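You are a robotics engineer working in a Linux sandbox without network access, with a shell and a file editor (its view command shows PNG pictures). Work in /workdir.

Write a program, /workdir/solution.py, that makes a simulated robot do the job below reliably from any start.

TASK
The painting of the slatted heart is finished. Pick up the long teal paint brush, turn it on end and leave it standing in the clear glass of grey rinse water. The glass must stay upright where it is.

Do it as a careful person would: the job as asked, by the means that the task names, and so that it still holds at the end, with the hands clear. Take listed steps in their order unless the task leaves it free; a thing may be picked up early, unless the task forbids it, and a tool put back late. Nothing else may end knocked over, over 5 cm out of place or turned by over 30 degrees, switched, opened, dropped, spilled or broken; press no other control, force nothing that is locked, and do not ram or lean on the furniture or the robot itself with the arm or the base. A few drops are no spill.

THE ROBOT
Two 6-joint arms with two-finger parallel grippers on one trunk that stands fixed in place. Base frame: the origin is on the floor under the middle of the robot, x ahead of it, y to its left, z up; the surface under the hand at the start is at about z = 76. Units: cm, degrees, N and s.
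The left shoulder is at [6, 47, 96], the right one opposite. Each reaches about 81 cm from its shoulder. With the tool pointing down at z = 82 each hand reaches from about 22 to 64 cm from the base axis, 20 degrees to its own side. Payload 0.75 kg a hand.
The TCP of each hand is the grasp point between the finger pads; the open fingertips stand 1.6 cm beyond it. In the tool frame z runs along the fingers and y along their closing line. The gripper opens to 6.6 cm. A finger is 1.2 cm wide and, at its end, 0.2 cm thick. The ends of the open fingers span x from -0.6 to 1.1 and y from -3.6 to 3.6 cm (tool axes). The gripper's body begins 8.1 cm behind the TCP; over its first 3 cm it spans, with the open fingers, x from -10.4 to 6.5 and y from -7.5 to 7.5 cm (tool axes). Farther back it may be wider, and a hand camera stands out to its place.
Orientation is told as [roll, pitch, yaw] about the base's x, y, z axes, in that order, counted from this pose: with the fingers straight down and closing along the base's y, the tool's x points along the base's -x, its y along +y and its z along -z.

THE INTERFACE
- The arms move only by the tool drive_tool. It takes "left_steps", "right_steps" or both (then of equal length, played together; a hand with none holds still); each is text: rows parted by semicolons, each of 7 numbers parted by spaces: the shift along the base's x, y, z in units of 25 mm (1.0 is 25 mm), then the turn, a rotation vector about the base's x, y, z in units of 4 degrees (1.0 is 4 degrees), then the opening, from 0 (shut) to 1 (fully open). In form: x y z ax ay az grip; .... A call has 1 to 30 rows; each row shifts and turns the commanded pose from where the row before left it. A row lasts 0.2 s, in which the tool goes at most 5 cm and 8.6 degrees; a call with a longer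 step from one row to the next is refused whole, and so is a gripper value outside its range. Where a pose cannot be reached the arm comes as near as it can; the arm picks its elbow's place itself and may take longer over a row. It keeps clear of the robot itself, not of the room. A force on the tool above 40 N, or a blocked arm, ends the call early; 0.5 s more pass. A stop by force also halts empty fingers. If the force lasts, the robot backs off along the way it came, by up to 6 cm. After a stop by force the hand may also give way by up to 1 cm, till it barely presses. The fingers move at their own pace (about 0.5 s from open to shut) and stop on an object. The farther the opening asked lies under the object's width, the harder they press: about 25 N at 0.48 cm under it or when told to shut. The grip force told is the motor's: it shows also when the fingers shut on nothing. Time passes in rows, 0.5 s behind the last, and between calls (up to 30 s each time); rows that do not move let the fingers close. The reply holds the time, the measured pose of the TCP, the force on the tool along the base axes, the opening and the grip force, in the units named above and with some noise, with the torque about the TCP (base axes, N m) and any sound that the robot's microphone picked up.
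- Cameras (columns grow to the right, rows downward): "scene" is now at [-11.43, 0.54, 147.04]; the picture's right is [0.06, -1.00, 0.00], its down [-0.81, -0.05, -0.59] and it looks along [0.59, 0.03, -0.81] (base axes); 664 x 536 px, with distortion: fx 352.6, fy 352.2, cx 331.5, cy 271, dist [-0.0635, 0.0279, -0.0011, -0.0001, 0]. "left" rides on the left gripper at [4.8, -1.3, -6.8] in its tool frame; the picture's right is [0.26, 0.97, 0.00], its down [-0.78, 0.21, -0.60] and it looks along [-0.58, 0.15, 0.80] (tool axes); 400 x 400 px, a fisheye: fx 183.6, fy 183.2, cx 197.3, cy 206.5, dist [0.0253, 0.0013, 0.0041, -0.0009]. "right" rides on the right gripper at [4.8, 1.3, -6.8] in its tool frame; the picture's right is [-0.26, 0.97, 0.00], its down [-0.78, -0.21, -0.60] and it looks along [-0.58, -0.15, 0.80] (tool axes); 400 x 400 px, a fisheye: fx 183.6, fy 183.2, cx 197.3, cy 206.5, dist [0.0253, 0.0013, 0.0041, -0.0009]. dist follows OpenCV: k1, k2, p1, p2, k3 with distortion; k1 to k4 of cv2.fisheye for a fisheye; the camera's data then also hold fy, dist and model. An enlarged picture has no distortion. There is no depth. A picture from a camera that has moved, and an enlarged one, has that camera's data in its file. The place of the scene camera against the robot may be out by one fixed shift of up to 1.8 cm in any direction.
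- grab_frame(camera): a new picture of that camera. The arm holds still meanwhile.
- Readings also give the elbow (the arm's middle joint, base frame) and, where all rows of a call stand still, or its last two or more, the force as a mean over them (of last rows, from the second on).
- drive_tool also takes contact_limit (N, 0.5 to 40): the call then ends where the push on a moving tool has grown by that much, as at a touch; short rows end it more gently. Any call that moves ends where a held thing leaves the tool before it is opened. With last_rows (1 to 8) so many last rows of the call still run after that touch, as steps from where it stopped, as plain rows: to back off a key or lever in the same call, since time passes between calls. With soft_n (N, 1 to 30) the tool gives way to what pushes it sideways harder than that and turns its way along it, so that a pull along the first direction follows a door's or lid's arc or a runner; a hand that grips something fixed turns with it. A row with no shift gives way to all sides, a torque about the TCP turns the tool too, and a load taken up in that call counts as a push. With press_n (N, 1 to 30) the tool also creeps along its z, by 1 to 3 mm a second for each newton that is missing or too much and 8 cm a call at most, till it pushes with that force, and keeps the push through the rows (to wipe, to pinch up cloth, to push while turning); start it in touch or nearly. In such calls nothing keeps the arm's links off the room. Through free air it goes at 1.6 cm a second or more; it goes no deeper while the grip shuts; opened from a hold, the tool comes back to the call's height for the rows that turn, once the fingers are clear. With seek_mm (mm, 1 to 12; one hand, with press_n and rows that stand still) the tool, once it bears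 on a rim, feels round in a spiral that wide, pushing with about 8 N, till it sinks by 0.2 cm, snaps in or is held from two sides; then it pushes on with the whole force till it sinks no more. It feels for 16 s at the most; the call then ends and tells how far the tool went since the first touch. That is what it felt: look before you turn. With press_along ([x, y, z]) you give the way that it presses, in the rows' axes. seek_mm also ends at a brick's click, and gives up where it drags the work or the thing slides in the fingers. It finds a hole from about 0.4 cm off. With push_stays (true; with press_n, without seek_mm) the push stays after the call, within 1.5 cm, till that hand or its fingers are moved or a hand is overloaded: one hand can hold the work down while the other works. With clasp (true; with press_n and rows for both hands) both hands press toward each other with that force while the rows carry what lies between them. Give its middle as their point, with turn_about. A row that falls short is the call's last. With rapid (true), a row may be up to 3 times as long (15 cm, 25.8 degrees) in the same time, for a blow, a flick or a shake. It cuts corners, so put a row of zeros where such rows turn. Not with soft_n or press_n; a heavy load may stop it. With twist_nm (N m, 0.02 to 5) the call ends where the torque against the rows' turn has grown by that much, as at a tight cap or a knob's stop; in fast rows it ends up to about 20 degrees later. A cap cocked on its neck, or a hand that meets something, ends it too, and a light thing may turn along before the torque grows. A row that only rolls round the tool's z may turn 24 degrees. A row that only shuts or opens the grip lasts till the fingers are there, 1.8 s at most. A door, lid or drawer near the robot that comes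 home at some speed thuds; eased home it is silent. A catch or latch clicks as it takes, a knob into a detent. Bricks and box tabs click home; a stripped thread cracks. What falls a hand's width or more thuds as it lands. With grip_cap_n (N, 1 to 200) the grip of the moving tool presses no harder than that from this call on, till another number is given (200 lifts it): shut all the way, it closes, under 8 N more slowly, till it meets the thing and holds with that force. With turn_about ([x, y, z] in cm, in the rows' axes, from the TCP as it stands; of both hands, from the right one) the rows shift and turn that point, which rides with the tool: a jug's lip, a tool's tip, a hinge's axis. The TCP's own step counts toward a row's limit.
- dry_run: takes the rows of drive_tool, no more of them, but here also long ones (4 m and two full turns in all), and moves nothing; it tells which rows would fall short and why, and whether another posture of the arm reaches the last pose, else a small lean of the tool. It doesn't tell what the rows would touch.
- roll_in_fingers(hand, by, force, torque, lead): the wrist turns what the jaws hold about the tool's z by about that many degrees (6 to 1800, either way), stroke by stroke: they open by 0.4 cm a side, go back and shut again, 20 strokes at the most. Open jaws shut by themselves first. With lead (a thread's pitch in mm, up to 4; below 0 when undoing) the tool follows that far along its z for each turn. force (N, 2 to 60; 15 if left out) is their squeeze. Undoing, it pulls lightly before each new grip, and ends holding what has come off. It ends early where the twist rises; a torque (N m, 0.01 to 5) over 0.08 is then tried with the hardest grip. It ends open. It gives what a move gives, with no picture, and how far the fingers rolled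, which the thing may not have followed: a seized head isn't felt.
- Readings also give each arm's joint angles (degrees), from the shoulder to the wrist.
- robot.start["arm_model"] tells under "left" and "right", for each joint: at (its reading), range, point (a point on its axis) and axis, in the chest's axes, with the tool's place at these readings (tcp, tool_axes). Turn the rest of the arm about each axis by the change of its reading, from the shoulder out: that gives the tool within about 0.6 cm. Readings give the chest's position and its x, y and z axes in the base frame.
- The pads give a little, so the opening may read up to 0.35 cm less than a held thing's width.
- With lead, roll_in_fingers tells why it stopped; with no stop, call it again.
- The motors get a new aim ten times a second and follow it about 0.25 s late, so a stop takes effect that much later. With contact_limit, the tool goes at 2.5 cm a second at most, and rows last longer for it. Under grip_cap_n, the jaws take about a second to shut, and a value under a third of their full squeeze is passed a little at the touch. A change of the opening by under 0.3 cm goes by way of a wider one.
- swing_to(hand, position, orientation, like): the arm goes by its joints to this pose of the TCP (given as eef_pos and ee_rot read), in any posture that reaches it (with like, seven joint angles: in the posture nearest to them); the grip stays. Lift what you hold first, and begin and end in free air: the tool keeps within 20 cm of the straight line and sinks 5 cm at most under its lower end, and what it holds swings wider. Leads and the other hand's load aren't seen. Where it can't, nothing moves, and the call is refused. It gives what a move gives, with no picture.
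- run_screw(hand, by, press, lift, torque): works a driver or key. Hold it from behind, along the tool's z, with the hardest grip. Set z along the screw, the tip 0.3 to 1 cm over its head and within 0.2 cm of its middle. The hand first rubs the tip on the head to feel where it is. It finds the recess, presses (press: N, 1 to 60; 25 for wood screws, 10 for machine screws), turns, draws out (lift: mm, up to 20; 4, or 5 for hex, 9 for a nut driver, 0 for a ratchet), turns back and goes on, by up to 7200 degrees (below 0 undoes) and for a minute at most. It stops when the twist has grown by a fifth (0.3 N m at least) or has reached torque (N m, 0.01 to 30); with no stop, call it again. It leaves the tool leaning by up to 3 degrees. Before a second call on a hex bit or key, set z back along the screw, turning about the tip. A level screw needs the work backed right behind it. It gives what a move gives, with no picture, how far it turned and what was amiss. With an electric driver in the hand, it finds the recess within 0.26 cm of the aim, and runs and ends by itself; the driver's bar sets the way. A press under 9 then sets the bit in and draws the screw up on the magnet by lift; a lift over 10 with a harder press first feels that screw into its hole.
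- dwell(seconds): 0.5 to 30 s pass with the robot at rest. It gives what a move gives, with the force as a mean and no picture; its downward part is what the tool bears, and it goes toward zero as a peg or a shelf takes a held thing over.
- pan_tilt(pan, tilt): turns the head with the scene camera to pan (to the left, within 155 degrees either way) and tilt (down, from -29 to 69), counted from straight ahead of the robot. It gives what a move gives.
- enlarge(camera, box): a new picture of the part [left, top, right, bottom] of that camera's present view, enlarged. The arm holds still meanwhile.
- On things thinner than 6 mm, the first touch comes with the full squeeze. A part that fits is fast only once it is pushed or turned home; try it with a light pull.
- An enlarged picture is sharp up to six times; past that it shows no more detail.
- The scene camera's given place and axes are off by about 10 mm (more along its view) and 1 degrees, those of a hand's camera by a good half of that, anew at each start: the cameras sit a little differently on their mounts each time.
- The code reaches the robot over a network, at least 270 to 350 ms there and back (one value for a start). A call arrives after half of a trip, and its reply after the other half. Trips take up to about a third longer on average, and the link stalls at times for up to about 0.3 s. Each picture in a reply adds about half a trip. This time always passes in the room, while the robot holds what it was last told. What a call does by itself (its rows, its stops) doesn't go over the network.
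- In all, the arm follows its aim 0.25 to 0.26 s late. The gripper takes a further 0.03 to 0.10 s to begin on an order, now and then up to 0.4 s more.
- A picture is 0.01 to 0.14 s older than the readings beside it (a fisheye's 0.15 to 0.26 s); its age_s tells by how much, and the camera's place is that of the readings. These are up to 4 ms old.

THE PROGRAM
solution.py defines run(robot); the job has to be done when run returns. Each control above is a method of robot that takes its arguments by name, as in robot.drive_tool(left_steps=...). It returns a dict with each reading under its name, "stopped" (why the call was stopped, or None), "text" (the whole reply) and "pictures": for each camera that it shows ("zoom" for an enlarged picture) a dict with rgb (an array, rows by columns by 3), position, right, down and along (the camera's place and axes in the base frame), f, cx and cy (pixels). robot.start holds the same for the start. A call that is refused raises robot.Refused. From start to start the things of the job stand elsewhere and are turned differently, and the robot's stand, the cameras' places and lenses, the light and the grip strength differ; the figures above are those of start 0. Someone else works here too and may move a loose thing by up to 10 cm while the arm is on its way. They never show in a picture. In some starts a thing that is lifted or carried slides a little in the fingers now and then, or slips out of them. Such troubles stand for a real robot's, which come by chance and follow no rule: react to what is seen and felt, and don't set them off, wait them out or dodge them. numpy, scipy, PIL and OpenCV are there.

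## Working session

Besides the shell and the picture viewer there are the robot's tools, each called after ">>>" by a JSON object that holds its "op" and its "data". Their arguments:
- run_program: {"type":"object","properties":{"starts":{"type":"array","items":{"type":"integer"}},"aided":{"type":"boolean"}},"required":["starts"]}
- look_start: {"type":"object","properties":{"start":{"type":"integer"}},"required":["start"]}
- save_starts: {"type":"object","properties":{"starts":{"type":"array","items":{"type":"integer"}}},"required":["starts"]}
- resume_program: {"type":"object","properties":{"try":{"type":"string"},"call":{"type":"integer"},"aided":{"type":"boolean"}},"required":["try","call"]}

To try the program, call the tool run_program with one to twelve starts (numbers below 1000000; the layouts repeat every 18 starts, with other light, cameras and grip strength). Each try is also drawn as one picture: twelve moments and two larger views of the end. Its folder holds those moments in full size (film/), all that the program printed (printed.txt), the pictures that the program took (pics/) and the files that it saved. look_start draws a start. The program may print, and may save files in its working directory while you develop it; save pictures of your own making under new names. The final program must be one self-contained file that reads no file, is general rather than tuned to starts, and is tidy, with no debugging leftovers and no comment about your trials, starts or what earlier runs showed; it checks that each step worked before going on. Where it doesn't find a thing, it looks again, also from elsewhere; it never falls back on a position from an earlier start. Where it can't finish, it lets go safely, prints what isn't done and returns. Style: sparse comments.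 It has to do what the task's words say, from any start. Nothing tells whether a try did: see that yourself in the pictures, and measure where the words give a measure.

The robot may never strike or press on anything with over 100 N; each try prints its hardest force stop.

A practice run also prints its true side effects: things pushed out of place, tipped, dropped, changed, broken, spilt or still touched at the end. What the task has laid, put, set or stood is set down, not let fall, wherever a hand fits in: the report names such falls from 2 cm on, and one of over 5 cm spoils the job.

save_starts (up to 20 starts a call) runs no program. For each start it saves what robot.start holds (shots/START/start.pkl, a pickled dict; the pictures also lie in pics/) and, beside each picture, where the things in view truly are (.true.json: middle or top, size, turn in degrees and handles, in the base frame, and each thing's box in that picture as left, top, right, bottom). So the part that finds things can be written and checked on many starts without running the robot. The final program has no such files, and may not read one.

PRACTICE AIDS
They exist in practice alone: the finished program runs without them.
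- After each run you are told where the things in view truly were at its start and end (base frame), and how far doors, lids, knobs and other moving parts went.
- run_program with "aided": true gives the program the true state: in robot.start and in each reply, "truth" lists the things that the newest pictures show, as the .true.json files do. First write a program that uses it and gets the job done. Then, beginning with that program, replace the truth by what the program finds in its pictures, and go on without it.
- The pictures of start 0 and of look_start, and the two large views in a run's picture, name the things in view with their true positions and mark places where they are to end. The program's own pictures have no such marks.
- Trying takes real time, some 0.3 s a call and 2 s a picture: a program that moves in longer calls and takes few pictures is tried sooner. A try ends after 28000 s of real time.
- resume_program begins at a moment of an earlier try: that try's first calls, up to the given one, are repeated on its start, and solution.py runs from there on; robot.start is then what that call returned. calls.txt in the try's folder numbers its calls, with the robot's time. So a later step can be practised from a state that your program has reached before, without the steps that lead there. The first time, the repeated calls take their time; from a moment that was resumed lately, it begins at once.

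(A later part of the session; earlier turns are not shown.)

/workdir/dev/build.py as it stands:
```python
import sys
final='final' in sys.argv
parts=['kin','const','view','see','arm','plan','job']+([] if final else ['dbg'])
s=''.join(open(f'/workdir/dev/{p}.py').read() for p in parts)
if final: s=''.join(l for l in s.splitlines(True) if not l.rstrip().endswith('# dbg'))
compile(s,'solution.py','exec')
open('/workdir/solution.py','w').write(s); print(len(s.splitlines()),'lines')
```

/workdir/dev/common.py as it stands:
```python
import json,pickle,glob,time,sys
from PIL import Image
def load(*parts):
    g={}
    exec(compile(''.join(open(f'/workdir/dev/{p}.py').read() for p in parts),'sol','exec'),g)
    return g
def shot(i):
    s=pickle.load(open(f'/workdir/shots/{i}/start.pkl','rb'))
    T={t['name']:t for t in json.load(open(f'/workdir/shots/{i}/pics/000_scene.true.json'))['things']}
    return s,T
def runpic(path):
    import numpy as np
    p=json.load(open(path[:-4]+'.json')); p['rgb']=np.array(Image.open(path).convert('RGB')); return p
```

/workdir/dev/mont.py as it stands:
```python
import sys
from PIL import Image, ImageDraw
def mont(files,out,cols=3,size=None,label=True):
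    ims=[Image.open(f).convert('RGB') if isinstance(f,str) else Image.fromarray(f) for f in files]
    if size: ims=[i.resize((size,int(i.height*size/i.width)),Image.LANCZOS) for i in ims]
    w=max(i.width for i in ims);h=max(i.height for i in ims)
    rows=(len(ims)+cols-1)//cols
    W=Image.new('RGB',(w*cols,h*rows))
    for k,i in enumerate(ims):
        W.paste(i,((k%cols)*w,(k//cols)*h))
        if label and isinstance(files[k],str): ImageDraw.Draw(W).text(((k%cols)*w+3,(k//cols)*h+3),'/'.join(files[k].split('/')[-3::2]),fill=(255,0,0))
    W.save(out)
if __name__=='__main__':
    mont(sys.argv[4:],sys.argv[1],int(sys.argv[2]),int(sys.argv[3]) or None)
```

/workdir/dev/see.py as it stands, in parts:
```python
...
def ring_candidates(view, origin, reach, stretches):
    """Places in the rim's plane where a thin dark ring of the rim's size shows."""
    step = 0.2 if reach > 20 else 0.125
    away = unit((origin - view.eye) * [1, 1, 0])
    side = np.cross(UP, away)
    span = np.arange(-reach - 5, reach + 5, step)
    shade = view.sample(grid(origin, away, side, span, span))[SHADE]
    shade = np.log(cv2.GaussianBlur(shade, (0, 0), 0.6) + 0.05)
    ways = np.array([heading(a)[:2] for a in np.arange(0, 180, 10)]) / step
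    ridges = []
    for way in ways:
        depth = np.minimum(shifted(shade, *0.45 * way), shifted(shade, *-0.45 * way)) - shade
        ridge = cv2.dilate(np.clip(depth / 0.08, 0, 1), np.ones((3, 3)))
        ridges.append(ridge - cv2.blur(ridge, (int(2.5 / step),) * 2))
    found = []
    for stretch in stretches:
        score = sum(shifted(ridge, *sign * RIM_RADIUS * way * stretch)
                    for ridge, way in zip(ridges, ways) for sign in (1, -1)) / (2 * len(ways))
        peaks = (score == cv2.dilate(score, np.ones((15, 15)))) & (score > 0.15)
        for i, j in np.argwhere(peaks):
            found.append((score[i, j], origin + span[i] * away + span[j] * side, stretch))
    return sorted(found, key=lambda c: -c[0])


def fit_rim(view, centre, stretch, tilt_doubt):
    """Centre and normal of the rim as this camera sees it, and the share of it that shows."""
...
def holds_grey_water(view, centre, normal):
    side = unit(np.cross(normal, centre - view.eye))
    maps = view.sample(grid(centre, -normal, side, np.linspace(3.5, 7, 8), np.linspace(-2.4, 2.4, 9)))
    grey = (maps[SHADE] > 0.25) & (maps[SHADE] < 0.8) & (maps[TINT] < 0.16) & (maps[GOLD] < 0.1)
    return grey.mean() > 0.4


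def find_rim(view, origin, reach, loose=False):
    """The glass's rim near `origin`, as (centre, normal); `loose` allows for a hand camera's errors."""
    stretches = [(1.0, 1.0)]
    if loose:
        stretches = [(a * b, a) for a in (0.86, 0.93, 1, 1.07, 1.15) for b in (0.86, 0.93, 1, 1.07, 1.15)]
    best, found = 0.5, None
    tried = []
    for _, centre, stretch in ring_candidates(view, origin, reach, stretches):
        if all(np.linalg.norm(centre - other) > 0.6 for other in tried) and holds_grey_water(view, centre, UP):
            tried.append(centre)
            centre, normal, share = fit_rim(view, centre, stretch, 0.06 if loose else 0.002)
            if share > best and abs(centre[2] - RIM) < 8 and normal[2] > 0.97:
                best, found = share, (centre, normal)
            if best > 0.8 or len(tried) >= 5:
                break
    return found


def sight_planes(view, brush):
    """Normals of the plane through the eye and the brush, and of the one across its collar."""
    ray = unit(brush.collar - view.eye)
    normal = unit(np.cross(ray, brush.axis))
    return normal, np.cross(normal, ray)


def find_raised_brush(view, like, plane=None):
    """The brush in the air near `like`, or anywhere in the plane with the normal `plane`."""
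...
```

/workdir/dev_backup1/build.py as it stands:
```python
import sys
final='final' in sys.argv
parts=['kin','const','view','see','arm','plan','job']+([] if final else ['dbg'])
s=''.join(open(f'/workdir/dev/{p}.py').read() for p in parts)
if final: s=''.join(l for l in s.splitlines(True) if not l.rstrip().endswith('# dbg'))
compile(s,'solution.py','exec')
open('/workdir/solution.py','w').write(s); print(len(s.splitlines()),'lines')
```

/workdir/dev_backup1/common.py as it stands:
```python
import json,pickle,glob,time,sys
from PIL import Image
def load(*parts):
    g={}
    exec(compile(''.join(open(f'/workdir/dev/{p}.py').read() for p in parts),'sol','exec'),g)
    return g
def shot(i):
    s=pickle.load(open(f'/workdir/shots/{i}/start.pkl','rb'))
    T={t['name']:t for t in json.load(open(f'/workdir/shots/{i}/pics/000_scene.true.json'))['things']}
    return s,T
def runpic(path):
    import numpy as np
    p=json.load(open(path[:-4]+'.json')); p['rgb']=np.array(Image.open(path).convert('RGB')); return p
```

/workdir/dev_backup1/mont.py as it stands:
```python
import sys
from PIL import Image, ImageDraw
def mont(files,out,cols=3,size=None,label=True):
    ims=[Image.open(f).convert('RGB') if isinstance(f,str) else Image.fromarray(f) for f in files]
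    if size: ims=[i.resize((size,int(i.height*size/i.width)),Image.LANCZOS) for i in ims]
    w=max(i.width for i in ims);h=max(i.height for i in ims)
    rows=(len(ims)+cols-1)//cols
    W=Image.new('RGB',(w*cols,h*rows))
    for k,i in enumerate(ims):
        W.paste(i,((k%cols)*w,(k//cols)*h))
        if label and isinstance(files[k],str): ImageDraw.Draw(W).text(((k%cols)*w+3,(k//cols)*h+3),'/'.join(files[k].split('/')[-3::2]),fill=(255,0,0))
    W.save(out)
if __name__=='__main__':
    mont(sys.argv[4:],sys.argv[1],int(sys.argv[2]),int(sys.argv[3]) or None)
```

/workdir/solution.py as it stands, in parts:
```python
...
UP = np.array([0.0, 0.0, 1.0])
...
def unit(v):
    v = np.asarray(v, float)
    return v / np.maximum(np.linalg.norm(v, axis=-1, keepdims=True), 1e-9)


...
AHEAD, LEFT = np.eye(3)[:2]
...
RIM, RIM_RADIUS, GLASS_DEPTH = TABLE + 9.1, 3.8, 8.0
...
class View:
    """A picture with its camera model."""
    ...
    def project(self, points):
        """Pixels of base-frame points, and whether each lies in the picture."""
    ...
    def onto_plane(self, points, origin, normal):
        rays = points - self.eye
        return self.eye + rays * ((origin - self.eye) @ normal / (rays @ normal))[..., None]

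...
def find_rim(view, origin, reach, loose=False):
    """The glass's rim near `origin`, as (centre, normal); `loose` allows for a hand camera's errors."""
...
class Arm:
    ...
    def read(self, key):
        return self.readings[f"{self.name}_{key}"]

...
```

View /tmp/m.png

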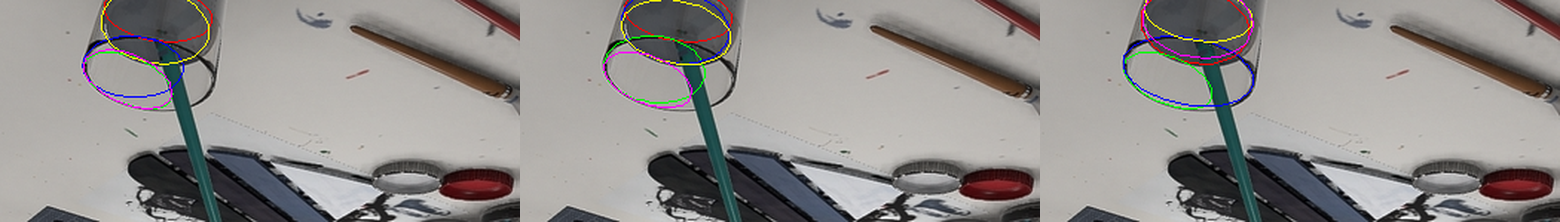

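```bash
cd /workdir; ls runs | tail -70 | tr '\n' ' '; echo; ls runs/029_start53/ 2>/dev/null; ls runs/028_*/pics | head -12; cat runs/033_start116/pics/098_zoom.json; echo; head -c 1500 $(ls -d runs/028_* | head -1)/log.txt; nproc; cat dev/see.py | sed -n '/^def shifted/,/^def sight_planes/p' | head -5; cat dev/dbg.py | head -60
```

```text
026_start9 027_start18 027_start19 027_start20 027_start21 027_start22 027_start23 027_start24 027_start25 027_start26 027_start27 027_start28 027_start35 028_start29 028_start30 028_start31 028_start32 028_start33 028_start34 028_start36 028_start45 028_start50 028_start53 028_start68 028_start71 029_start54 029_start55 029_start56 029_start57 029_start58 029_start59 029_start60 029_start61 029_start62 029_start64 029_start69 029_start72 030_start1 030_start2 030_start3 030_start4 030_start5 030_start6 030_start7 030_start8 031_start0 031_start1 031_start17 031_start2 031_start3 031_start4 031_start9 032_start0 032_start1 032_start16 032_start2 032_start6 032_start9 033_start108 033_start109 033_start110 033_start111 033_start112 033_start113 033_start114 033_start115 033_start116 033_start117 033_start118 033_start119 
runs/028_start29/pics:
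000_left.json
000_left.png
000_right.json
000_right.png
000_scene.json
000_scene.png
005_scene.json
005_scene.png
008_right.json
008_right.png
011_right.json
{"position": [34.68, 35.22, 102.65], "right": [0.9398, 0.2542, -0.2283], "down": [0.241, -0.0196, 0.9703], "along": [0.2422, -0.9669, -0.0798], "f": 338.6, "cx": 95.7, "cy": 423.2, "age_s": 0.189}
[0 0s] travel left rise 0 room [5.0, 5.0, 5.0, 5.0, 5.0] [[35, 13, 104], [34, 20, 105], [34, 26, 105], [34, 33, 106], [33, 40, 106]] [ 14.49 -15.18 106.2    0.01  89.02  14.46]
[1 3s]    mv left [ 33.1   39.89 106.72] lag [ 0.1  -0.11  0.72] [-1.  1. -0.] F [12.3, -3.5, 7.4] w 6.58 0.2 [14, -15, 104, 1, 91, 14] 
[1 3s] travel right rise 0 room [5.0, 5.0, 5.0, 5.0, 5.0] [[30, -24, 112], [31, -28, 110], [32, -32, 109], [32, -36, 107], [33, -40, 106]] [ 14.58 -15.15 106.18   0.01  89.01  14.51]
[2 6s]    mv right [ 33.27 -40.18 105.93] lag [ 0.27 -0.18 -0.07] [0. 1. 0.] F [12.9, 4.0, 5.9] w 6.62 0.1 [14, -14, 106, 0, 90, 13] 
[4 8s] survey brush [ 31.74 -18.92  76.4 ] -84 21.0 glass [42.2  9.2 85.1] ([30.1, -17.4, 76.4], -84.0) [40.7, 10.3, 80.6]
[4 8s] plan ('right', Grip(pitch=0, roll=0, length=15.5), np.True_) 0.8
[4 8s] travel right rise 0 room [5.0, 5.0, 5.0, 5.0, 5.0] [[33, -35, 103], [32, -30, 100], [32, -25, 97], [32, -20, 94], [31, -15, 92]] [ 51.29  14.03  99.64  -0.04  66.37 -45.13]
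[5 15s]    mv right [ 30.99 -16.07  91.77] lag [-0.37 -0.67  0.12] [-0.  2. -0.] F [-9.3, -10.7, 0.3] w 4.61 0.0 [51, 14, 100, 1, 68, -46] 
[6 15s] hand look [ 31.7  -19.21  76.4 ] -82.4 score 21.0 True lateral -0.32 ([30.1, -17.4, 76.4], -84.0)
[7 18s]    mv right [ 31.52 -15.39  84.25] lag [-0.07 -0.38  0.72] [0. 1. 0.] F [2.4, 1.7, 5.9] w 4.02 0.1 [51, 21, 106, 0, 53, -47] 
[8 19s]    mv right [ 31.23 -15.65  83.59] lag [-0.07 -0.34  0.66] [ 0.  1. -0.] F [1.8, 2.0, 6.0] w 4.02 0.0 [51,2
def shifted(image, rows, columns):
    move = np.float32([[1, 0, columns], [0, 1, rows]])
    return cv2.warpAffine(image, move, image.shape[::-1], flags=cv2.WARP_INVERSE_MAP | cv2.INTER_LINEAR)




import pickle
np.set_printoptions(precision=2, suppress=True, linewidth=200)
DBG = {'truth': {}, 'time': 0.0, 'calls': 0, 'pics': 0}
class _Wrap:
    def __init__(s, robot): s._r = robot; s.start = robot.start; s.Refused = robot.Refused; s._note(robot.start)
    def _note(s, r):
        for t in r.get('truth', []) or []: DBG['truth'][t['name']] = t
        DBG['time'] = r.get('time', DBG['time'])
    def __getattr__(s, name):
        def call(**kw):
            r = getattr(s._r, name)(**kw); DBG['calls'] += 1; s._note(r); return r
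        return call
def dbg_wrap(robot): return _Wrap(robot)
def dbg(*a):
    with open('log.txt', 'a') as f: print(f"[{DBG['calls']} {DBG['time']:.0f}s]", *a, file=f)
    if a and (a[0] in ('forced',) or a[0] == 'plan' and a[2] > 2.5): print(f"[{DBG['calls']} {DBG['time']:.0f}s]", *a)
def dbg_move(arm):
    p, R = arm.pose()
    dbg('   mv', arm.name, p, 'lag', p - arm.aim[0], rotvec(R @ arm.aim[1].T).round(0), 'F', arm.read('ft_force'), 'w', arm.read('grip_width'), arm.read('grip_force'), arm.joints().round().astype(int).tolist(), arm.readings['stopped'] or '')
def _true():
    T = DBG['truth']
    return T.get('teal flat brush'), T.get('rinse glass')
def dbg_survey(job, b):
    B, G = _true(); dbg('survey brush', b.collar - 6.25 * b.axis, round(angle_about(UP, AHEAD, b.axis)), round(float(b.score), 1), 'glass', job.glass, B and (B['centre'], B['yaw']), G and G['centre'])
def dbg_brush(job, old, b):
    B, G = _true(); p, R = job.arm.pose()
    if not b: return dbg('hand look: none', B and (B['centre'], B['yaw']))
    dbg('hand look', b.collar - 6.25 * b.axis, round(angle_about(UP, AHEAD, b.axis), 1), 'score', round(float(b.score), 1), b.collar_seen, 'lateral', round((p + R @ GRIP_POINT - b.collar) @ np.cross(UP, b.axis), 2), B and (B['centre'], B['yaw']))
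def dbg_sight(job, cam, view, rim, b):
    dbg('  sight', cam, 'f', round(view.focal[0]), 'rim', rim[0] - job.glass, rim[1][:2], b and (round(float(b.score), 1), bool(b.collar_seen)))
def dbg_measure(job, shift):
    B, G = _true(); b = job.held_brush(); g = job.glass + shift
    o = ''
    if B and G:
        o = f"centre err {(b.collar - 6.25 * b.axis - g) - (np.array(B['centre']) - [*G['centre'][:2], RIM])} foot {B['foot_top_z']} glass {G['centre']} {G['tilt']}"
    dbg('measure tip', b.collar + COLLAR * b.axis - g, 'axis', b.axis, 'hold', job.arm.hold.axis, round(job.arm.hold.length, 2), 'G', g, o)
def dbg_state(job, tag):
    job.robot.grab_frame(camera='scene'); B, G = _true()
    if B and G:
        c = np.array(B['centre']) - G['centre']; h = B['foot_top_z'][1] - B['foot_top_z'][0]
        th = np.arccos(min(1, (h - 0.25) / 23.9))
        dbg('TRUE', tag, 'centre', c[:2], 'lean', round(np.degrees(th), 1), 'tip at', round(np.hypot(*c[:2]) - 11.95 * np.sin(th), 1), B['foot_top_z'], 'tilt', B['tilt'], 'yaw', B['yaw'], G['centre'], G['tilt'])
FORCE = {k: dict(pivot=[1, 1]) for k in [(41.2,13.2),(40.0,12.7),(52.0,31.6),(45.7,16.6),(32.5,8.2),(23.4,10.2)]}
def _forced(job):
    B, G = _true()
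    if G:
        for k, v in FORCE.items():
            if np.hypot(*(np.array(k) - G['centre'][:2])) < 0.3: return v
    return {}
def dbg_plan(job, plan):
    f = _forced(job)
    if 'grip' in f and not DBG.get('picked'):
        plan = (job.arms[f.get('arm', 1)], Grip(*f['grip']), f.get('direct', True)); dbg('forced', plan[1:])
    return plan
def dbg_picked(job):
    f = _forced(job)
    if 'glass' in f and not DBG.get('picked'):
        job.glass = job.glass + f['glass']; job.scene_error = job.scene_error; dbg('forced', 'glass', f['glass'])
```

```bash
cd /workdir; nproc; cat > /tmp/mkset.py <<'E'
import sys; sys.path.insert(0,'/workdir/dev')
from common import *
import os,re
from multiprocessing import Pool
g={}; exec(open('/workdir/solution.py').read(),g); globals().update(g)
cv2.setNumThreads(1)
def one(d):
    out=[]; glass=None; seen=set()
    for f in sorted(glob.glob(d+'/pics/*.png')):
        j=json.load(open(f[:-4]+'.json'))
        if f.endswith('scene.png') and glass is None and not f.endswith('000_scene.png'):
            v=View(runpic(f)); r=find_rim(v,np.array([42,5,RIM]),42)
            if r: glass=v.onto_plane(r[0],RIM*UP,UP)
        if f.endswith('zoom.png') and j['position'][2]<130 and glass is not None:
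            out.append((f,glass))
    return out
if __name__=='__main__':
    ds=[d for d in sorted(glob.glob('/workdir/runs/0*')) if 27<=int(d.split('/')[-1][:3])<=33]
    with Pool(os.cpu_count()) as p: R=sum(p.map(one,ds),[])
    pickle.dump(R,open('/tmp/set.pkl','wb')); print(len(ds),len(R))
E
time python3 /tmp/mkset.py
```

```text
2
69 471
real	0m20.360s
user	0m34.245s
sys	0m2.009s
```

```bash
cd /workdir; cat > /tmp/ev.py <<'E'
import sys; sys.path.insert(0,'/workdir/dev')
from common import *
import os,collections
from multiprocessing import Pool
g={}; exec(open(sys.argv[1]).read(),g); globals().update(g)
cv2.setNumThreads(1)
R=pickle.load(open('/tmp/set.pkl','rb'))
groups=collections.OrderedDict()
for f,gl in R:
    groups.setdefault((f.split('/')[3],tuple(np.round(json.load(open(f[:-4]+'.json'))['position'],-0)//3)),[]).append((f,gl))
S=[]
for v in groups.values():
    S+= [v[i] for i in sorted({0,len(v)-1})]
def one(k):
    f,gl=S[k]; v=View(runpic(f)); rng=np.random.default_rng(k); out=[]
    for _ in range(3):
        o=gl+rng.normal(0,[1.7,1.7,0.7]); t=time.process_time()
        r=g['find_rim'](v,o,7,True); out.append((o,r,time.process_time()-t))
    return f,gl,out
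if __name__=='__main__':
    with Pool(2) as p: res=p.map(one,range(len(S)),4)
    pickle.dump(res,open(sys.argv[2],'wb')); print(len(res),np.mean([o[2] for r in res for o in r[2]]))
E
cp solution.py /tmp/old.py; time OMP_NUM_THREADS=1 python3 /tmp/ev.py /tmp/old.py /tmp/old.pkl
```

```text
156 0.6858242675128203
real	2m51.904s
user	5m26.284s
sys	0m1.937s
```

```bash
cd /workdir; cat > /tmp/sum.py <<'E'
import sys; sys.path.insert(0,'/workdir/dev')
from common import *
import numpy as np
np.set_printoptions(precision=1,suppress=True,linewidth=220)
res=pickle.load(open(sys.argv[1],'rb'))
D=[];none=0;inc=0
for f,gl,out in res:
    eye=np.array(json.load(open(f[:-4]+'.json'))['position'])
    cs=[r[0] for o,r,t in out if r]; none+=3-len(cs)
    d=[np.linalg.norm(c-eye)-np.linalg.norm(gl-eye) for c in cs]; D+=d
    spread=max([np.linalg.norm(a-b) for a in cs for b in cs],default=0)
    if len(cs)<3 or spread>0.8 or max(np.abs(d))>4:
        inc+=1; print(f[14:],len(cs),'spread',round(spread,1),np.array(d),[c-gl for c in cs])
print('none',none,'flagged',inc,'of',len(res),'dist pct',np.percentile(D,[1,5,25,50,75,95,99]))
Z=[r[0]-gl for f,gl,out in res for o,r,t in out if r]; print(np.percentile(Z,[1,5,50,95,99],axis=0))
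E
python3 /tmp/sum.py /tmp/old.pkl
```

```text
030_start4/pics/135_zoom.png 3 spread 9.6 [9.8 0.8 0.3] [array([-5.8,  9.4, -0.4]), array([-1.8,  2.2,  3.4]), array([-1.6,  1.6,  3.4])]
033_start116/pics/104_zoom.png 3 spread 12.0 [11.3  6.2 -0.7] [array([  2.4, -12.2,  -0.7]), array([ 1.6, -5.9, -1.9]), array([ 0.3, -1.3,  3.8])]
none 0 flagged 2 of 156 dist pct [-3.7 -3.  -1.1 -0.4  0.4  1.2  1.6]
[[-4.7 -4.5 -3.1]
 [-3.6 -2.2 -2.2]
 [-0.7  0.2 -0.1]
 [ 2.4  3.5  3.4]
 [ 5.   4.4  3.8]]
```

```bash
cd /workdir; python3 - <<'E'
p='dev/see.py'
s=open(p).read()
a=s.index('def find_rim('); b=s.index('def sight_planes')
new='''def find_rim(view, origin, reach, loose=False):
    """The glass's rim near `origin`, as (centre, normal); `loose` allows for a hand camera's errors."""
    def misfit(centre, scale=1.0):
        # The distance from a camera is surer than its aim.
        expected, distance = np.linalg.norm([origin - view.eye, centre - view.eye], axis=1)
        return ((distance / scale - expected) / reach) ** 2

    stretches = [(1.0, 1.0)]
    if loose:
        stretches = [(a * b, a) for a in 1.075 ** np.arange(-3, 5) for b in 1.075 ** np.arange(-2, 3)]
    candidates = ring_candidates(view, origin, reach + 3 * loose, stretches)
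    best, found, tried = 0.0, None, []
    for _, centre, stretch in sorted(candidates, key=lambda c: 0.1 * misfit(c[1], c[2][1]) - c[0]):
        is_new = all(np.linalg.norm(centre - other) > 0.6 for other in tried)
        if is_new and holds_grey_water(view, centre, UP):
            tried.append(centre)
            centre, normal, share = fit_rim(view, centre, stretch, 0.06 if loose else 0.002)
            merit = share - 0.2 * misfit(centre)
            if share > 0.5 and merit > max(best, 0.4) and abs(centre[2] - RIM) < 8 and normal[2] > 0.97:
                best, found = merit, (centre, normal)
            if best > 0.75 or len(tried) >= 5:
                break
    return found


'''
s=s[:a]+new+s[b:]
s=s.replace("    return sorted(found, key=lambda c: -c[0])\n","    return found\n")
s=s.replace("best, found, tried = 0.0, None, []","best, found, tried = 0.4, None, []").replace("merit > max(best, 0.4)","merit > best")
open(p,'w').write(s)
E
python3 dev/build.py final; time OMP_NUM_THREADS=1 python3 /tmp/ev.py solution.py /tmp/new.pkl; python3 /tmp/sum.py /tmp/new.pkl
```

```text
1169 lines
156 1.3338707011773494
029_start60/pics/117_zoom.png 3 spread 7.7 [-2.5 -2.6  4.6] [array([0.1, 2.8, 0.2]), array([0.1, 2.8, 0.2]), array([-0.1, -1.7, -6.1])]
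none 0 flagged 1 of 156 dist pct [-3.7 -3.  -1.1 -0.4  0.4  1.1  1.5]
[[-4.7 -4.4 -3.1]
 [-3.6 -2.2 -2.2]
 [-0.7  0.2 -0.1]
 [ 2.5  3.5  3.4]
 [ 5.   4.4  3.8]]
real	5m27.796s
user	10m29.694s
sys	0m1.903s
```

```bash
cd /workdir; cat > /tmp/t11.py <<'E'
import sys; sys.path.insert(0,'/workdir/dev')
from common import *
from mont import mont
g={}; exec(open('/workdir/solution.py').read(),g); globals().update(g)
np.set_printoptions(precision=2,suppress=True,linewidth=200)
res=pickle.load(open('/tmp/new.pkl','rb'))
f,gl,out=[r for r in res if sys.argv[1] in r[0]][0]
pic=runpic(f); view=View(pic); ims=[]
orig=g['fit_rim']
for o,r,t in out:
    im=cv2.resize(pic['rgb'],None,fx=2,fy=2,interpolation=cv2.INTER_CUBIC); cols=iter([(255,0,0),(0,255,0),(0,0,255),(255,255,0),(255,0,255)])
    def fit(view,centre,stretch,td):
        c,n,share=orig(view,centre,stretch,td)
        print(centre-o,np.round(stretch,2),'->',c-gl,n,round(share,2),'d',round(np.linalg.norm(c-view.eye)-np.linalg.norm(o-view.eye),1))
        a=unit(np.cross(n,AHEAD)); b=np.cross(n,a); t=np.linspace(0,6.3,60)[:,None]
        uv=view.project(c+3.8*(np.cos(t)*a+np.sin(t)*b))[0]*2+0.5
        cv2.polylines(im,[uv.astype(np.int32)],True,next(cols),1)
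        return c,n,share
    g['fit_rim']=fit
    print('origin',o-gl,'eye',view.eye-gl); g['find_rim'](view,o,7,True)
    u=(view.project(gl)[0]*2).astype(int); u=np.clip(u,200,600)
    ims.append(im[u[1]-200:u[1]+200,u[0]-200:u[0]+200])
mont(ims,'/tmp/m.png',3)
E
python3 /tmp/t11.py 029_start60/pics/117
```

```text
origin [ 0.08  0.88 -0.08] eye [ 0.95 36.86 20.07]
[0.04 1.5  0.  ] [1. 1.] -> [0.14 2.77 0.16] [0.04 0.   1.  ] 0.79 d -1.8
origin [-0.15  0.85  0.36] eye [ 0.95 36.86 20.07]
[0.2  2.37 0.  ] [1. 1.] -> [0.13 2.83 0.19] [0.04 0.   1.  ] 0.83 d -1.6
origin [ 0.59 -2.42 -0.4 ] eye [ 0.95 36.86 20.07]
[-0.46  4.25  0.  ] [1.08 1.  ] -> [0.14 2.76 0.16] [0.04 0.   1.  ] 0.78 d -4.8
[-0.6   3.26  0.  ] [0.8  0.93] -> [-0.2  -1.68 -1.85] [-0.   -0.08  1.  ] 0.67 d 0.1
[-0.41  9.38  0.  ] [0.87 0.8 ] -> [-0.12 -1.69 -6.1 ] [0.05 0.05 1.  ] 0.72 d 2.3
[-1.34  4.26  0.  ] [0.93 0.87] -> [-0.67 -2.38 -2.74] [-0.05  0.06  1.  ] 0.66 d 1.1
[-0.46  4.88  0.  ] [1.16 1.08] -> [0.11 3.11 0.27] [0.03 0.02 1.  ] 0.7 d -5.2
```

View /tmp/m.png

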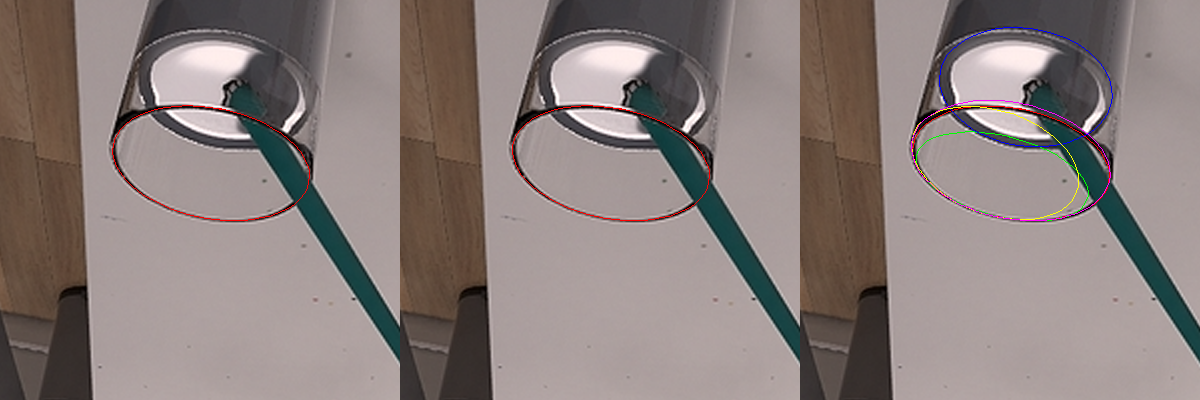

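```bash
cd /workdir; python3 - <<'E'
p='dev/see.py'
s=open(p).read()
old=s[s.index("    def misfit(centre, scale=1.0):"):s.index("    stretches = [(1.0, 1.0)]")]
new='''    def misfit(centre, scale=1.0):
        """How ill a ring's distance and height suit; the water's edge passes for a farther, lower rim."""
        ray = (centre - view.eye) / scale
        farther = np.linalg.norm(ray) - np.linalg.norm(origin - view.eye)
        return (farther / reach) ** 2 + ((view.eye[2] + ray[2] - RIM) / 7) ** 2

'''
s=s.replace(old,new)
s=s.replace("merit = share - 0.2 * misfit(centre)","merit = share - 0.15 * misfit(centre)").replace("0.1 * misfit(c[1], c[2][1])","0.07 * misfit(c[1], c[2][1])").replace("if best > 0.75 or","if best > 0.72 or")
open(p,'w').write(s)
E
python3 dev/build.py final; sed -i 's/rng=np.random.default_rng(k);/rng=np.random.default_rng(k+int(sys.argv[3]));/' /tmp/ev.py; time OMP_NUM_THREADS=1 python3 /tmp/ev.py solution.py /tmp/new.pkl 0; python3 /tmp/sum.py /tmp/new.pkl
```

```text
1170 lines
156 1.2599716360320514
none 0 flagged 0 of 156 dist pct [-3.7 -3.  -1.1 -0.4  0.4  1.1  1.5]
[[-4.7 -4.5 -3.1]
 [-3.6 -2.2 -2.2]
 [-0.7  0.2 -0.1]
 [ 2.5  3.5  3.4]
 [ 5.   4.4  3.8]]
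real	5m15.556s
user	9m54.996s
sys	0m2.042s
```

```bash
cd /workdir; cat > /tmp/reg.py <<'E'
import sys; sys.path.insert(0,'/workdir/dev')
from common import *
from multiprocessing import Pool
import numpy as np, cv2
cv2.setNumThreads(1)
O={}; exec(open('/tmp/old.py').read(),O); N={}; exec(open('/workdir/solution.py').read(),N)
RIM=N['RIM']; np.set_printoptions(precision=1,suppress=True,linewidth=200)
R=pickle.load(open('/tmp/set.pkl','rb')); G={f.rsplit('/',2)[0]:gl for f,gl in R}
jobs=[]
for d,gl in G.items():
    fs=sorted(glob.glob(d+'/pics/*.png')); n=dict(scene=0,sz=0,down=0,whole=0)
    for f in fs:
        if '/000_' in f: continue
        eye=np.array(json.load(open(f[:-4]+'.json'))['position'])
        if f.endswith('scene.png'): k='scene'
        elif f.endswith('zoom.png'): k='sz' if eye[2]>130 else None
        elif np.linalg.norm((eye-gl)[:2])<20 and eye[2]>RIM+8: k='down'
        elif eye[2]>RIM+12 and np.linalg.norm((eye-gl)[:2])<48 and 'left' in f: k='whole'
        else: k=None
        if k and n[k]<1: n[k]+=1; jobs.append((k,f,gl))
def one(j):
    k,f,gl=j; v=N['View'](runpic(f)); o=gl+np.random.default_rng(len(f)+int(f.split('/')[-1][:3])).normal(0,[1.7,1.7,.5])
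    args={'scene':(np.array([42,5,RIM]),42,False),'sz':(o,7,False),'down':(o,5,True),'whole':(o,15,True)}[k]
    return k,f,gl,O['find_rim'](v,*args),N['find_rim'](v,*args)
if __name__=='__main__':
    import collections; c=collections.Counter()
    with Pool(2) as p:
        for k,f,gl,a,b in p.imap(one,jobs,2):
            c[k,bool(a),bool(b)]+=1
            if bool(a)!=bool(b) or (a and np.linalg.norm(a[0]-b[0])>0.7): print(k,f[14:],a and a[0]-gl,b and b[0]-gl,flush=True)
    print(sorted(c.items()))
E
time OMP_NUM_THREADS=1 python3 /tmp/reg.py
```

```text
[(('down', False, False), 9), (('down', True, True), 2), (('scene', True, True), 69), (('sz', False, False), 2), (('sz', True, True), 67), (('whole', False, False), 9), (('whole', True, True), 60)]
real	4m22.822s
user	8m5.644s
sys	0m5.554s
```

```bash
cd /workdir; sed -i 's/S+= \[v\[i\] for i in sorted({0,len(v)-1})\]/S+= [v[i] for i in sorted({min(1,len(v)-1),max(len(v)-2,0)})]/' /tmp/ev.py; time OMP_NUM_THREADS=1 python3 /tmp/ev.py solution.py /tmp/new.pkl 1000; python3 /tmp/sum.py /tmp/new.pkl
```

```text
155 1.378549376294624
none 0 flagged 0 of 155 dist pct [-3.7 -3.  -1.  -0.4  0.4  1.1  1.6]
[[-4.7 -4.5 -3.1]
 [-3.6 -2.2 -2.2]
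 [-0.7  0.2 -0.2]
 [ 2.4  3.5  3.4]
 [ 5.   4.4  3.8]]
real	5m36.203s
user	10m46.814s
sys	0m2.043s
```

>>> {"op": "run_program", "data": {"starts": [120,121,122,123,124,125,126,127,128,129,130,131]}}

```text
start 120: the program ran to its end; ended at 108 s after 60 calls; force stops 0; side effects: none; picture: runs/034_start120/film.png
truly, at the start (base frame, cm): teal flat brush middle [44.1, -11.5, 76.4], turned 90.0 degrees; rinse glass middle [41.7, 11.1, 80.6], turned -150.0 degrees
truly, at the end (base frame, cm): teal flat brush middle [46.0, 9.4, 87.2], turned 160.0 degrees; rinse glass middle [41.7, 11.1, 80.6], turned -150.0 degrees; small wooden heart middle [52.9, 36.0, 76.3], turned -80.0 degrees; pine plaque middle [58.0, 22.0, 76.6], turned -90.0 degrees; wooden star middle [59.3, 42.6, 76.3], turned -70.0 degrees; wide brush middle [61.0, 4.6, 76.5], turned 2.0 degrees; fine brush middle [59.9, 9.1, 76.4], turned -2.0 degrees; wooden tag middle [66.0, 37.0, 76.3], turned -102.0 degrees; sanding block middle [70.0, 20.0, 77.4], turned -85.0 degrees; white paint lid middle [73.4, -10.3, 76.6], turned -90.0 degrees
The brush stands in the glass.

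start 121: the program ran to its end; ended at 141 s after 76 calls; force stops 0; side effects: none; picture: runs/034_start121/film.png
truly, at the start (base frame, cm): teal flat brush middle [34.0, -21.0, 76.4], turned 36.0 degrees; rinse glass middle [37.8, 8.9, 80.6], turned -8.0 degrees; slatted wooden heart middle [72.9, -21.8, 76.4], turned 154.0 degrees
truly, at the end (base frame, cm): teal flat brush middle [42.0, 8.4, 86.7], turned 177.0 degrees; rinse glass middle [37.8, 8.9, 80.6], turned -8.0 degrees; small wooden heart middle [57.9, 41.0, 76.3], turned -80.0 degrees; pine plaque middle [63.0, 27.0, 76.6], turned -90.0 degrees; fine brush middle [64.9, 14.1, 76.4], turned -2.0 degrees; wide brush middle [66.0, 9.6, 76.5], turned 2.0 degrees
Setback: the brush is not between the fingers
The brush stands in the glass.

start 122: the program ran to its end; ended at 98 s after 54 calls; force stops 0; side effects: none; picture: runs/034_start122/film.png
truly, at the start (base frame, cm): teal flat brush middle [52.0, -8.8, 76.4], turned -91.0 degrees; rinse glass middle [43.2, 2.2, 80.6], turned -178.0 degrees
truly, at the end (base frame, cm): teal flat brush middle [45.8, -1.1, 86.8], turned 132.0 degrees; rinse glass middle [43.2, 2.2, 80.6], turned -178.0 degrees; pine plaque middle [68.0, 22.0, 76.6], turned -90.0 degrees; small wooden heart middle [62.9, 36.0, 76.3], turned -80.0 degrees; fine brush middle [69.9, 9.1, 76.4], turned -2.0 degrees; wide brush middle [71.0, 4.6, 76.5], turned 2.0 degrees; sanding block middle [80.0, 20.0, 77.4], turned -85.0 degrees; wooden tag middle [76.0, 37.0, 76.3], turned -102.0 degrees
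The brush stands in the glass.

start 123: the program ran to its end; ended at 105 s after 60 calls; force stops 0; side effects: none; picture: runs/034_start123/film.png
truly, at the start (base frame, cm): teal flat brush middle [37.0, -10.8, 76.4], turned 99.0 degrees; rinse glass middle [43.6, 11.1, 80.6], turned -21.0 degrees; pine plaque middle [63.0, 27.0, 76.6], turned -90.0 degrees; fine brush middle [64.9, 14.1, 76.4], turned -2.0 degrees
truly, at the end (base frame, cm): teal flat brush middle [48.0, 9.5, 87.3], turned 162.0 degrees; rinse glass middle [43.6, 11.1, 80.6], turned -21.0 degrees; small wooden heart middle [57.9, 41.0, 76.3], turned -80.0 degrees; pine plaque middle [63.0, 27.0, 76.6], turned -90.0 degrees; wooden star middle [64.3, 47.6, 76.3], turned -70.0 degrees; wide brush middle [66.0, 9.6, 76.5], turned 2.0 degrees; fine brush middle [64.9, 14.1, 76.4], turned -2.0 degrees; wooden tag middle [71.0, 42.0, 76.3], turned -102.0 degrees; sanding block middle [75.0, 25.0, 77.4], turned -85.0 degrees
The brush stands in the glass.

start 124: the program ran to its end; ended at 91 s after 51 calls; force stops 0; side effects: none; picture: runs/034_start124/film.png
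truly, at the start (base frame, cm): teal flat brush middle [36.4, -12.9, 76.4], turned 130.0 degrees; rinse glass middle [23.4, 10.2, 80.6], turned -84.0 degrees; wide brush middle [61.0, 4.6, 76.5], turned 2.0 degrees; fine brush middle [59.9, 9.0, 76.4], turned -2.0 degrees
truly, at the end (base frame, cm): teal flat brush middle [27.2, 12.8, 87.4], turned -147.0 degrees; rinse glass middle [23.4, 10.2, 80.6], turned -84.0 degrees; fine brush middle [59.9, 9.0, 76.4], turned -2.0 degrees; wide brush middle [61.0, 4.6, 76.5], turned 2.0 degrees; pine plaque middle [58.0, 22.0, 76.6], turned -90.0 degrees
The brush stands in the glass.

start 125: the program ran to its end; ended at 181 s after 98 calls; force stops 0; side effects: none; picture: runs/034_start125/film.png
truly, at the start (base frame, cm): teal flat brush middle [31.7, -13.2, 76.4], turned 70.0 degrees; rinse glass middle [35.5, 29.5, 80.6], turned 82.0 degrees; pine plaque middle [58.0, 32.0, 76.6], turned -90.0 degrees; fine brush middle [59.9, 19.1, 76.4], turned -2.0 degrees; small wooden heart middle [52.9, 46.0, 76.3], turned -80.0 degrees; wide brush middle [61.0, 14.6, 76.5], turned 2.0 degrees; sanding block middle [70.0, 30.0, 77.4], turned -85.0 degrees
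truly, at the end (base frame, cm): teal flat brush middle [39.2, 31.6, 86.7], turned -154.0 degrees; rinse glass middle [35.5, 29.5, 80.6], turned 82.0 degrees; small wooden heart middle [52.9, 46.0, 76.3], turned -80.0 degrees; wooden star middle [59.3, 52.6, 76.3], turned -70.0 degrees; pine plaque middle [58.0, 32.0, 76.6], turned -90.0 degrees; fine brush middle [59.9, 19.1, 76.4], turned -2.0 degrees; wide brush middle [61.0, 14.6, 76.5], turned 2.0 degrees; wooden tag middle [66.0, 47.0, 76.3], turned -102.0 degrees
Setback: the brush is not where it was
Setback: the brush has to be laid down and gripped anew
The brush stands in the glass.

start 126: the program ran to its end; ended at 167 s after 90 calls; force stops 0; side effects: none; picture: runs/034_start126/film.png
truly, at the start (base frame, cm): teal flat brush middle [50.6, -24.2, 76.4], turned 92.0 degrees; rinse glass middle [45.7, 16.6, 80.6], turned -152.0 degrees
truly, at the end (base frame, cm): teal flat brush middle [43.5, 20.3, 86.9], turned -52.0 degrees; rinse glass middle [45.7, 16.6, 80.6], turned -152.0 degrees; small wooden heart middle [62.9, 36.0, 76.3], turned -80.0 degrees; wooden star middle [69.3, 42.6, 76.3], turned -70.0 degrees; pine plaque middle [68.0, 22.0, 76.6], turned -90.0 degrees; wooden tag middle [76.0, 37.0, 76.3], turned -102.0 degrees; fine brush middle [69.9, 9.1, 76.4], turned -2.0 degrees; wide brush middle [71.0, 4.6, 76.5], turned 2.0 degrees; paint-clogged sandpaper middle [83.5, 43.5, 76.0]; sanding block middle [80.0, 20.0, 77.4], turned -85.0 degrees
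Setback: the brush is not where it was
The brush stands in the glass.

start 127: the program ran to its end; ended at 87 s after 51 calls; force stops 0; side effects: none; picture: runs/034_start127/film.png
truly, at the start (base frame, cm): teal flat brush middle [38.0, -10.4, 76.4], turned 139.0 degrees; rinse glass middle [41.2, 13.2, 80.6], turned -104.0 degrees
truly, at the end (base frame, cm): teal flat brush middle [45.4, 13.2, 86.7], turned -179.0 degrees; rinse glass middle [41.2, 13.2, 80.6], turned -104.0 degrees; small wooden heart middle [62.9, 36.0, 76.3], turned -80.0 degrees; fine brush middle [69.9, 9.1, 76.4], turned -2.0 degrees; pine plaque middle [68.0, 22.0, 76.6], turned -90.0 degrees; wide brush middle [71.0, 4.6, 76.5], turned 2.0 degrees; wooden star middle [69.3, 42.6, 76.3], turned -70.0 degrees
The brush stands in the glass.

start 128: the program ran to its end; ended at 99 s after 56 calls; force stops 0; side effects: none; picture: runs/034_start128/film.png
truly, at the start (base frame, cm): teal flat brush middle [42.7, -15.9, 76.4], turned 4.0 degrees; rinse glass middle [40.0, 12.7, 80.6], turned 31.0 degrees
truly, at the end (base frame, cm): teal flat brush middle [44.5, 11.5, 87.3], turned 169.0 degrees; rinse glass middle [40.0, 12.7, 80.6], turned 31.0 degrees; small wooden heart middle [62.9, 46.0, 76.3], turned -80.0 degrees; pine plaque middle [68.0, 32.0, 76.6], turned -90.0 degrees
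The brush stands in the glass.

start 129: the program ran to its end; ended at 89 s after 54 calls; force stops 0; side effects: none; picture: runs/034_start129/film.png
truly, at the start (base frame, cm): teal flat brush middle [37.0, -18.8, 76.4], turned -116.0 degrees; rinse glass middle [40.3, 10.6, 80.6], turned 13.0 degrees; fine brush middle [59.9, 9.0, 76.4], turned -2.0 degrees; pine plaque middle [58.0, 22.0, 76.6], turned -90.0 degrees; wide brush middle [61.0, 4.6, 76.5], turned 2.0 degrees; small wooden heart middle [52.9, 36.0, 76.3], turned -80.0 degrees
truly, at the end (base frame, cm): teal flat brush middle [44.5, 11.5, 86.7], turned -171.0 degrees; rinse glass middle [40.3, 10.6, 80.6], turned 13.0 degrees; small wooden heart middle [52.9, 36.0, 76.3], turned -80.0 degrees; wide brush middle [61.0, 4.6, 76.5], turned 2.0 degrees; fine brush middle [59.9, 9.0, 76.4], turned -2.0 degrees; wooden star middle [59.3, 42.6, 76.3], turned -70.0 degrees; pine plaque middle [58.0, 22.0, 76.6], turned -90.0 degrees; wooden tag middle [66.0, 37.0, 76.3], turned -102.0 degrees; white paint lid middle [73.4, -10.3, 76.6], turned -90.0 degrees
The brush stands in the glass.

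start 130: the program ran to its end; ended at 129 s after 80 calls; force stops 0; side effects: none; picture: runs/034_start130/film.png
truly, at the start (base frame, cm): teal flat brush middle [32.5, -10.7, 76.4], turned -75.0 degrees; rinse glass middle [32.6, 19.9, 80.6], turned -139.0 degrees; pine plaque middle [58.0, 22.0, 76.6], turned -90.0 degrees; small wooden heart middle [52.9, 36.0, 76.3], turned -80.0 degrees; fine brush middle [59.9, 9.0, 76.4], turned -2.0 degrees; wide brush middle [61.0, 4.6, 76.5], turned 2.0 degrees
truly, at the end (base frame, cm): teal flat brush middle [36.7, 20.8, 86.7], turned -169.0 degrees; rinse glass middle [32.6, 19.9, 80.6], turned -139.0 degrees; fine brush middle [59.9, 9.0, 76.4], turned -2.0 degrees; pine plaque middle [58.0, 22.0, 76.6], turned -90.0 degrees; wide brush middle [61.0, 4.6, 76.5], turned 2.0 degrees; small wooden heart middle [52.9, 36.0, 76.3], turned -80.0 degrees
Setback: right arm: stopped in row 8 (right hand): the held thing left the tool; the commanded pose is now the measured one
The brush stands in the glass.

start 131: the program ran to its end; ended at 104 s after 58 calls; force stops 0; side effects: none; picture: runs/034_start131/film.png
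truly, at the start (base frame, cm): teal flat brush middle [33.8, -11.1, 76.4], turned -26.0 degrees; rinse glass middle [37.3, 8.2, 80.6], turned -134.0 degrees
truly, at the end (base frame, cm): teal flat brush middle [41.9, 7.5, 87.3], turned 171.0 degrees; rinse glass middle [37.3, 8.2, 80.6], turned -134.0 degrees; small wooden heart middle [57.9, 31.0, 76.3], turned -80.0 degrees; fine brush middle [64.9, 4.0, 76.4], turned -2.0 degrees; wide brush middle [66.0, -0.4, 76.5], turned 2.0 degrees; wooden star middle [64.3, 37.6, 76.3], turned -70.0 degrees; pine plaque middle [63.0, 17.0, 76.6], turned -90.0 degrees
The brush stands in the glass.
```

View /workdir/runs/034_start126/film.png

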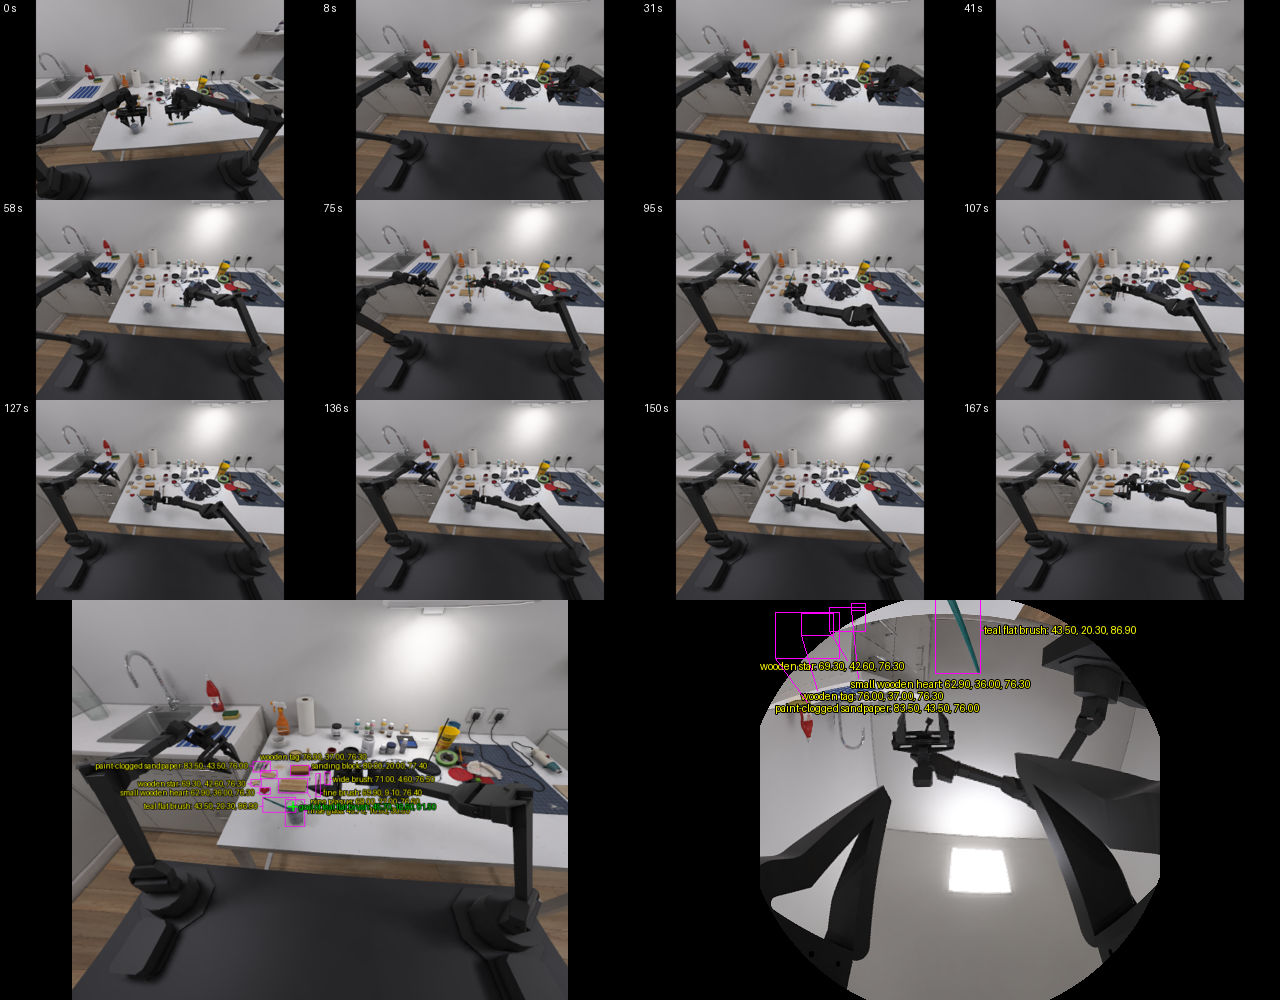

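```bash
cd /workdir; cat runs/034_start126/calls.txt | awk '{printf "%s:%s %s | ", $1,$2,$4}'; echo; ls runs/034_start126/pics | grep png | tr '\n' ' '; echo; ls runs/034_start121/pics | grep png | tr '\n' ' '
```

```text
1:3.1 drive_tool | 2:6.2 drive_tool | 3:7.7 pan_tilt | 4:8.0 grab_frame | 5:16.4 drive_tool | 6:16.8 grab_frame | 7:18.8 drive_tool | 8:19.9 drive_tool | 9:20.2 grab_frame | 10:21.6 drive_tool | 11:24.8 drive_tool | 12:26.1 drive_tool | 13:31.2 drive_tool | 14:31.6 grab_frame | 15:40.4 drive_tool | 16:40.8 grab_frame | 17:42.8 drive_tool | 18:43.9 drive_tool | 19:44.3 grab_frame | 20:45.8 drive_tool | 21:47.6 drive_tool | 22:48.9 drive_tool | 23:50.1 drive_tool | 24:51.4 drive_tool | 25:52.7 drive_tool | 26:53.9 drive_tool | 27:54.3 grab_frame | 28:56.1 drive_tool | 29:57.4 drive_tool | 30:59.3 drive_tool | 31:62.8 drive_tool | 32:67.9 drive_tool | 33:75.1 drive_tool | 34:76.6 drive_tool | 35:76.9 grab_frame | 36:78.2 drive_tool | 37:79.3 drive_tool | 38:79.6 enlarge | 39:80.5 enlarge | 40:87.8 drive_tool | 41:88.8 drive_tool | 42:89.2 enlarge | 43:90.0 enlarge | 44:95.1 drive_tool | 45:101.3 drive_tool | 46:101.7 grab_frame | 47:102.9 drive_tool | 48:103.2 enlarge | 49:104.2 enlarge | 50:107.2 drive_tool | 51:108.3 drive_tool | 52:108.7 enlarge | 53:109.6 enlarge | 54:113.3 drive_tool | 55:114.4 drive_tool | 56:114.8 enlarge | 57:115.8 enlarge | 58:119.4 drive_tool | 59:119.8 enlarge | 60:121.4 enlarge | 61:124.9 drive_tool | 62:126.0 drive_tool | 63:127.0 drive_tool | 64:127.5 enlarge | 65:128.4 grab_frame | 66:130.0 enlarge | 67:132.4 drive_tool | 68:133.5 drive_tool | 69:133.8 enlarge | 70:135.2 enlarge | 71:137.8 drive_tool | 72:139.2 drive_tool | 73:139.6 enlarge | 74:141.0 grab_frame | 75:142.3 enlarge | 76:145.5 drive_tool | 77:147.2 drive_tool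 | 78:148.3 drive_tool | 79:148.7 enlarge | 80:150.5 grab_frame | 81:151.7 enlarge | 82:154.7 drive_tool | 83:156.2 drive_tool | 84:157.7 drive_tool | 85:159.1 drive_tool | 86:160.4 drive_tool | 87:163.3 drive_tool | 88:165.6 drive_tool | 89:165.9 enlarge | 90:166.7 enlarge | 
000_left.png 000_right.png 000_scene.png 005_scene.png 008_right.png 011_right.png 018_scene.png 021_right.png 024_right.png 034_right.png 045_left.png 048_zoom.png 049_zoom.png 054_zoom.png 055_zoom.png 060_left.png 062_zoom.png 063_zoom.png 067_zoom.png 068_zoom.png 072_zoom.png 073_zoom.png 075_zoom.png 077_zoom.png 082_zoom.png 083_scene.png 084_zoom.png 087_zoom.png 088_zoom.png 092_zoom.png 093_scene.png 094_zoom.png 098_zoom.png 100_scene.png 101_zoom.png 110_zoom.png 111_zoom.png 
000_left.png 000_right.png 000_scene.png 005_scene.png 009_right.png 011_right.png 021_right.png 029_scene.png 033_right.png 037_right.png 046_right.png 058_left.png 061_zoom.png 062_zoom.png 066_zoom.png 067_zoom.png 071_zoom.png 072_zoom.png 074_zoom.png 076_zoom.png 078_zoom.png 079_zoom.png 083_zoom.png 084_zoom.png 094_zoom.png 095_zoom.png 
```

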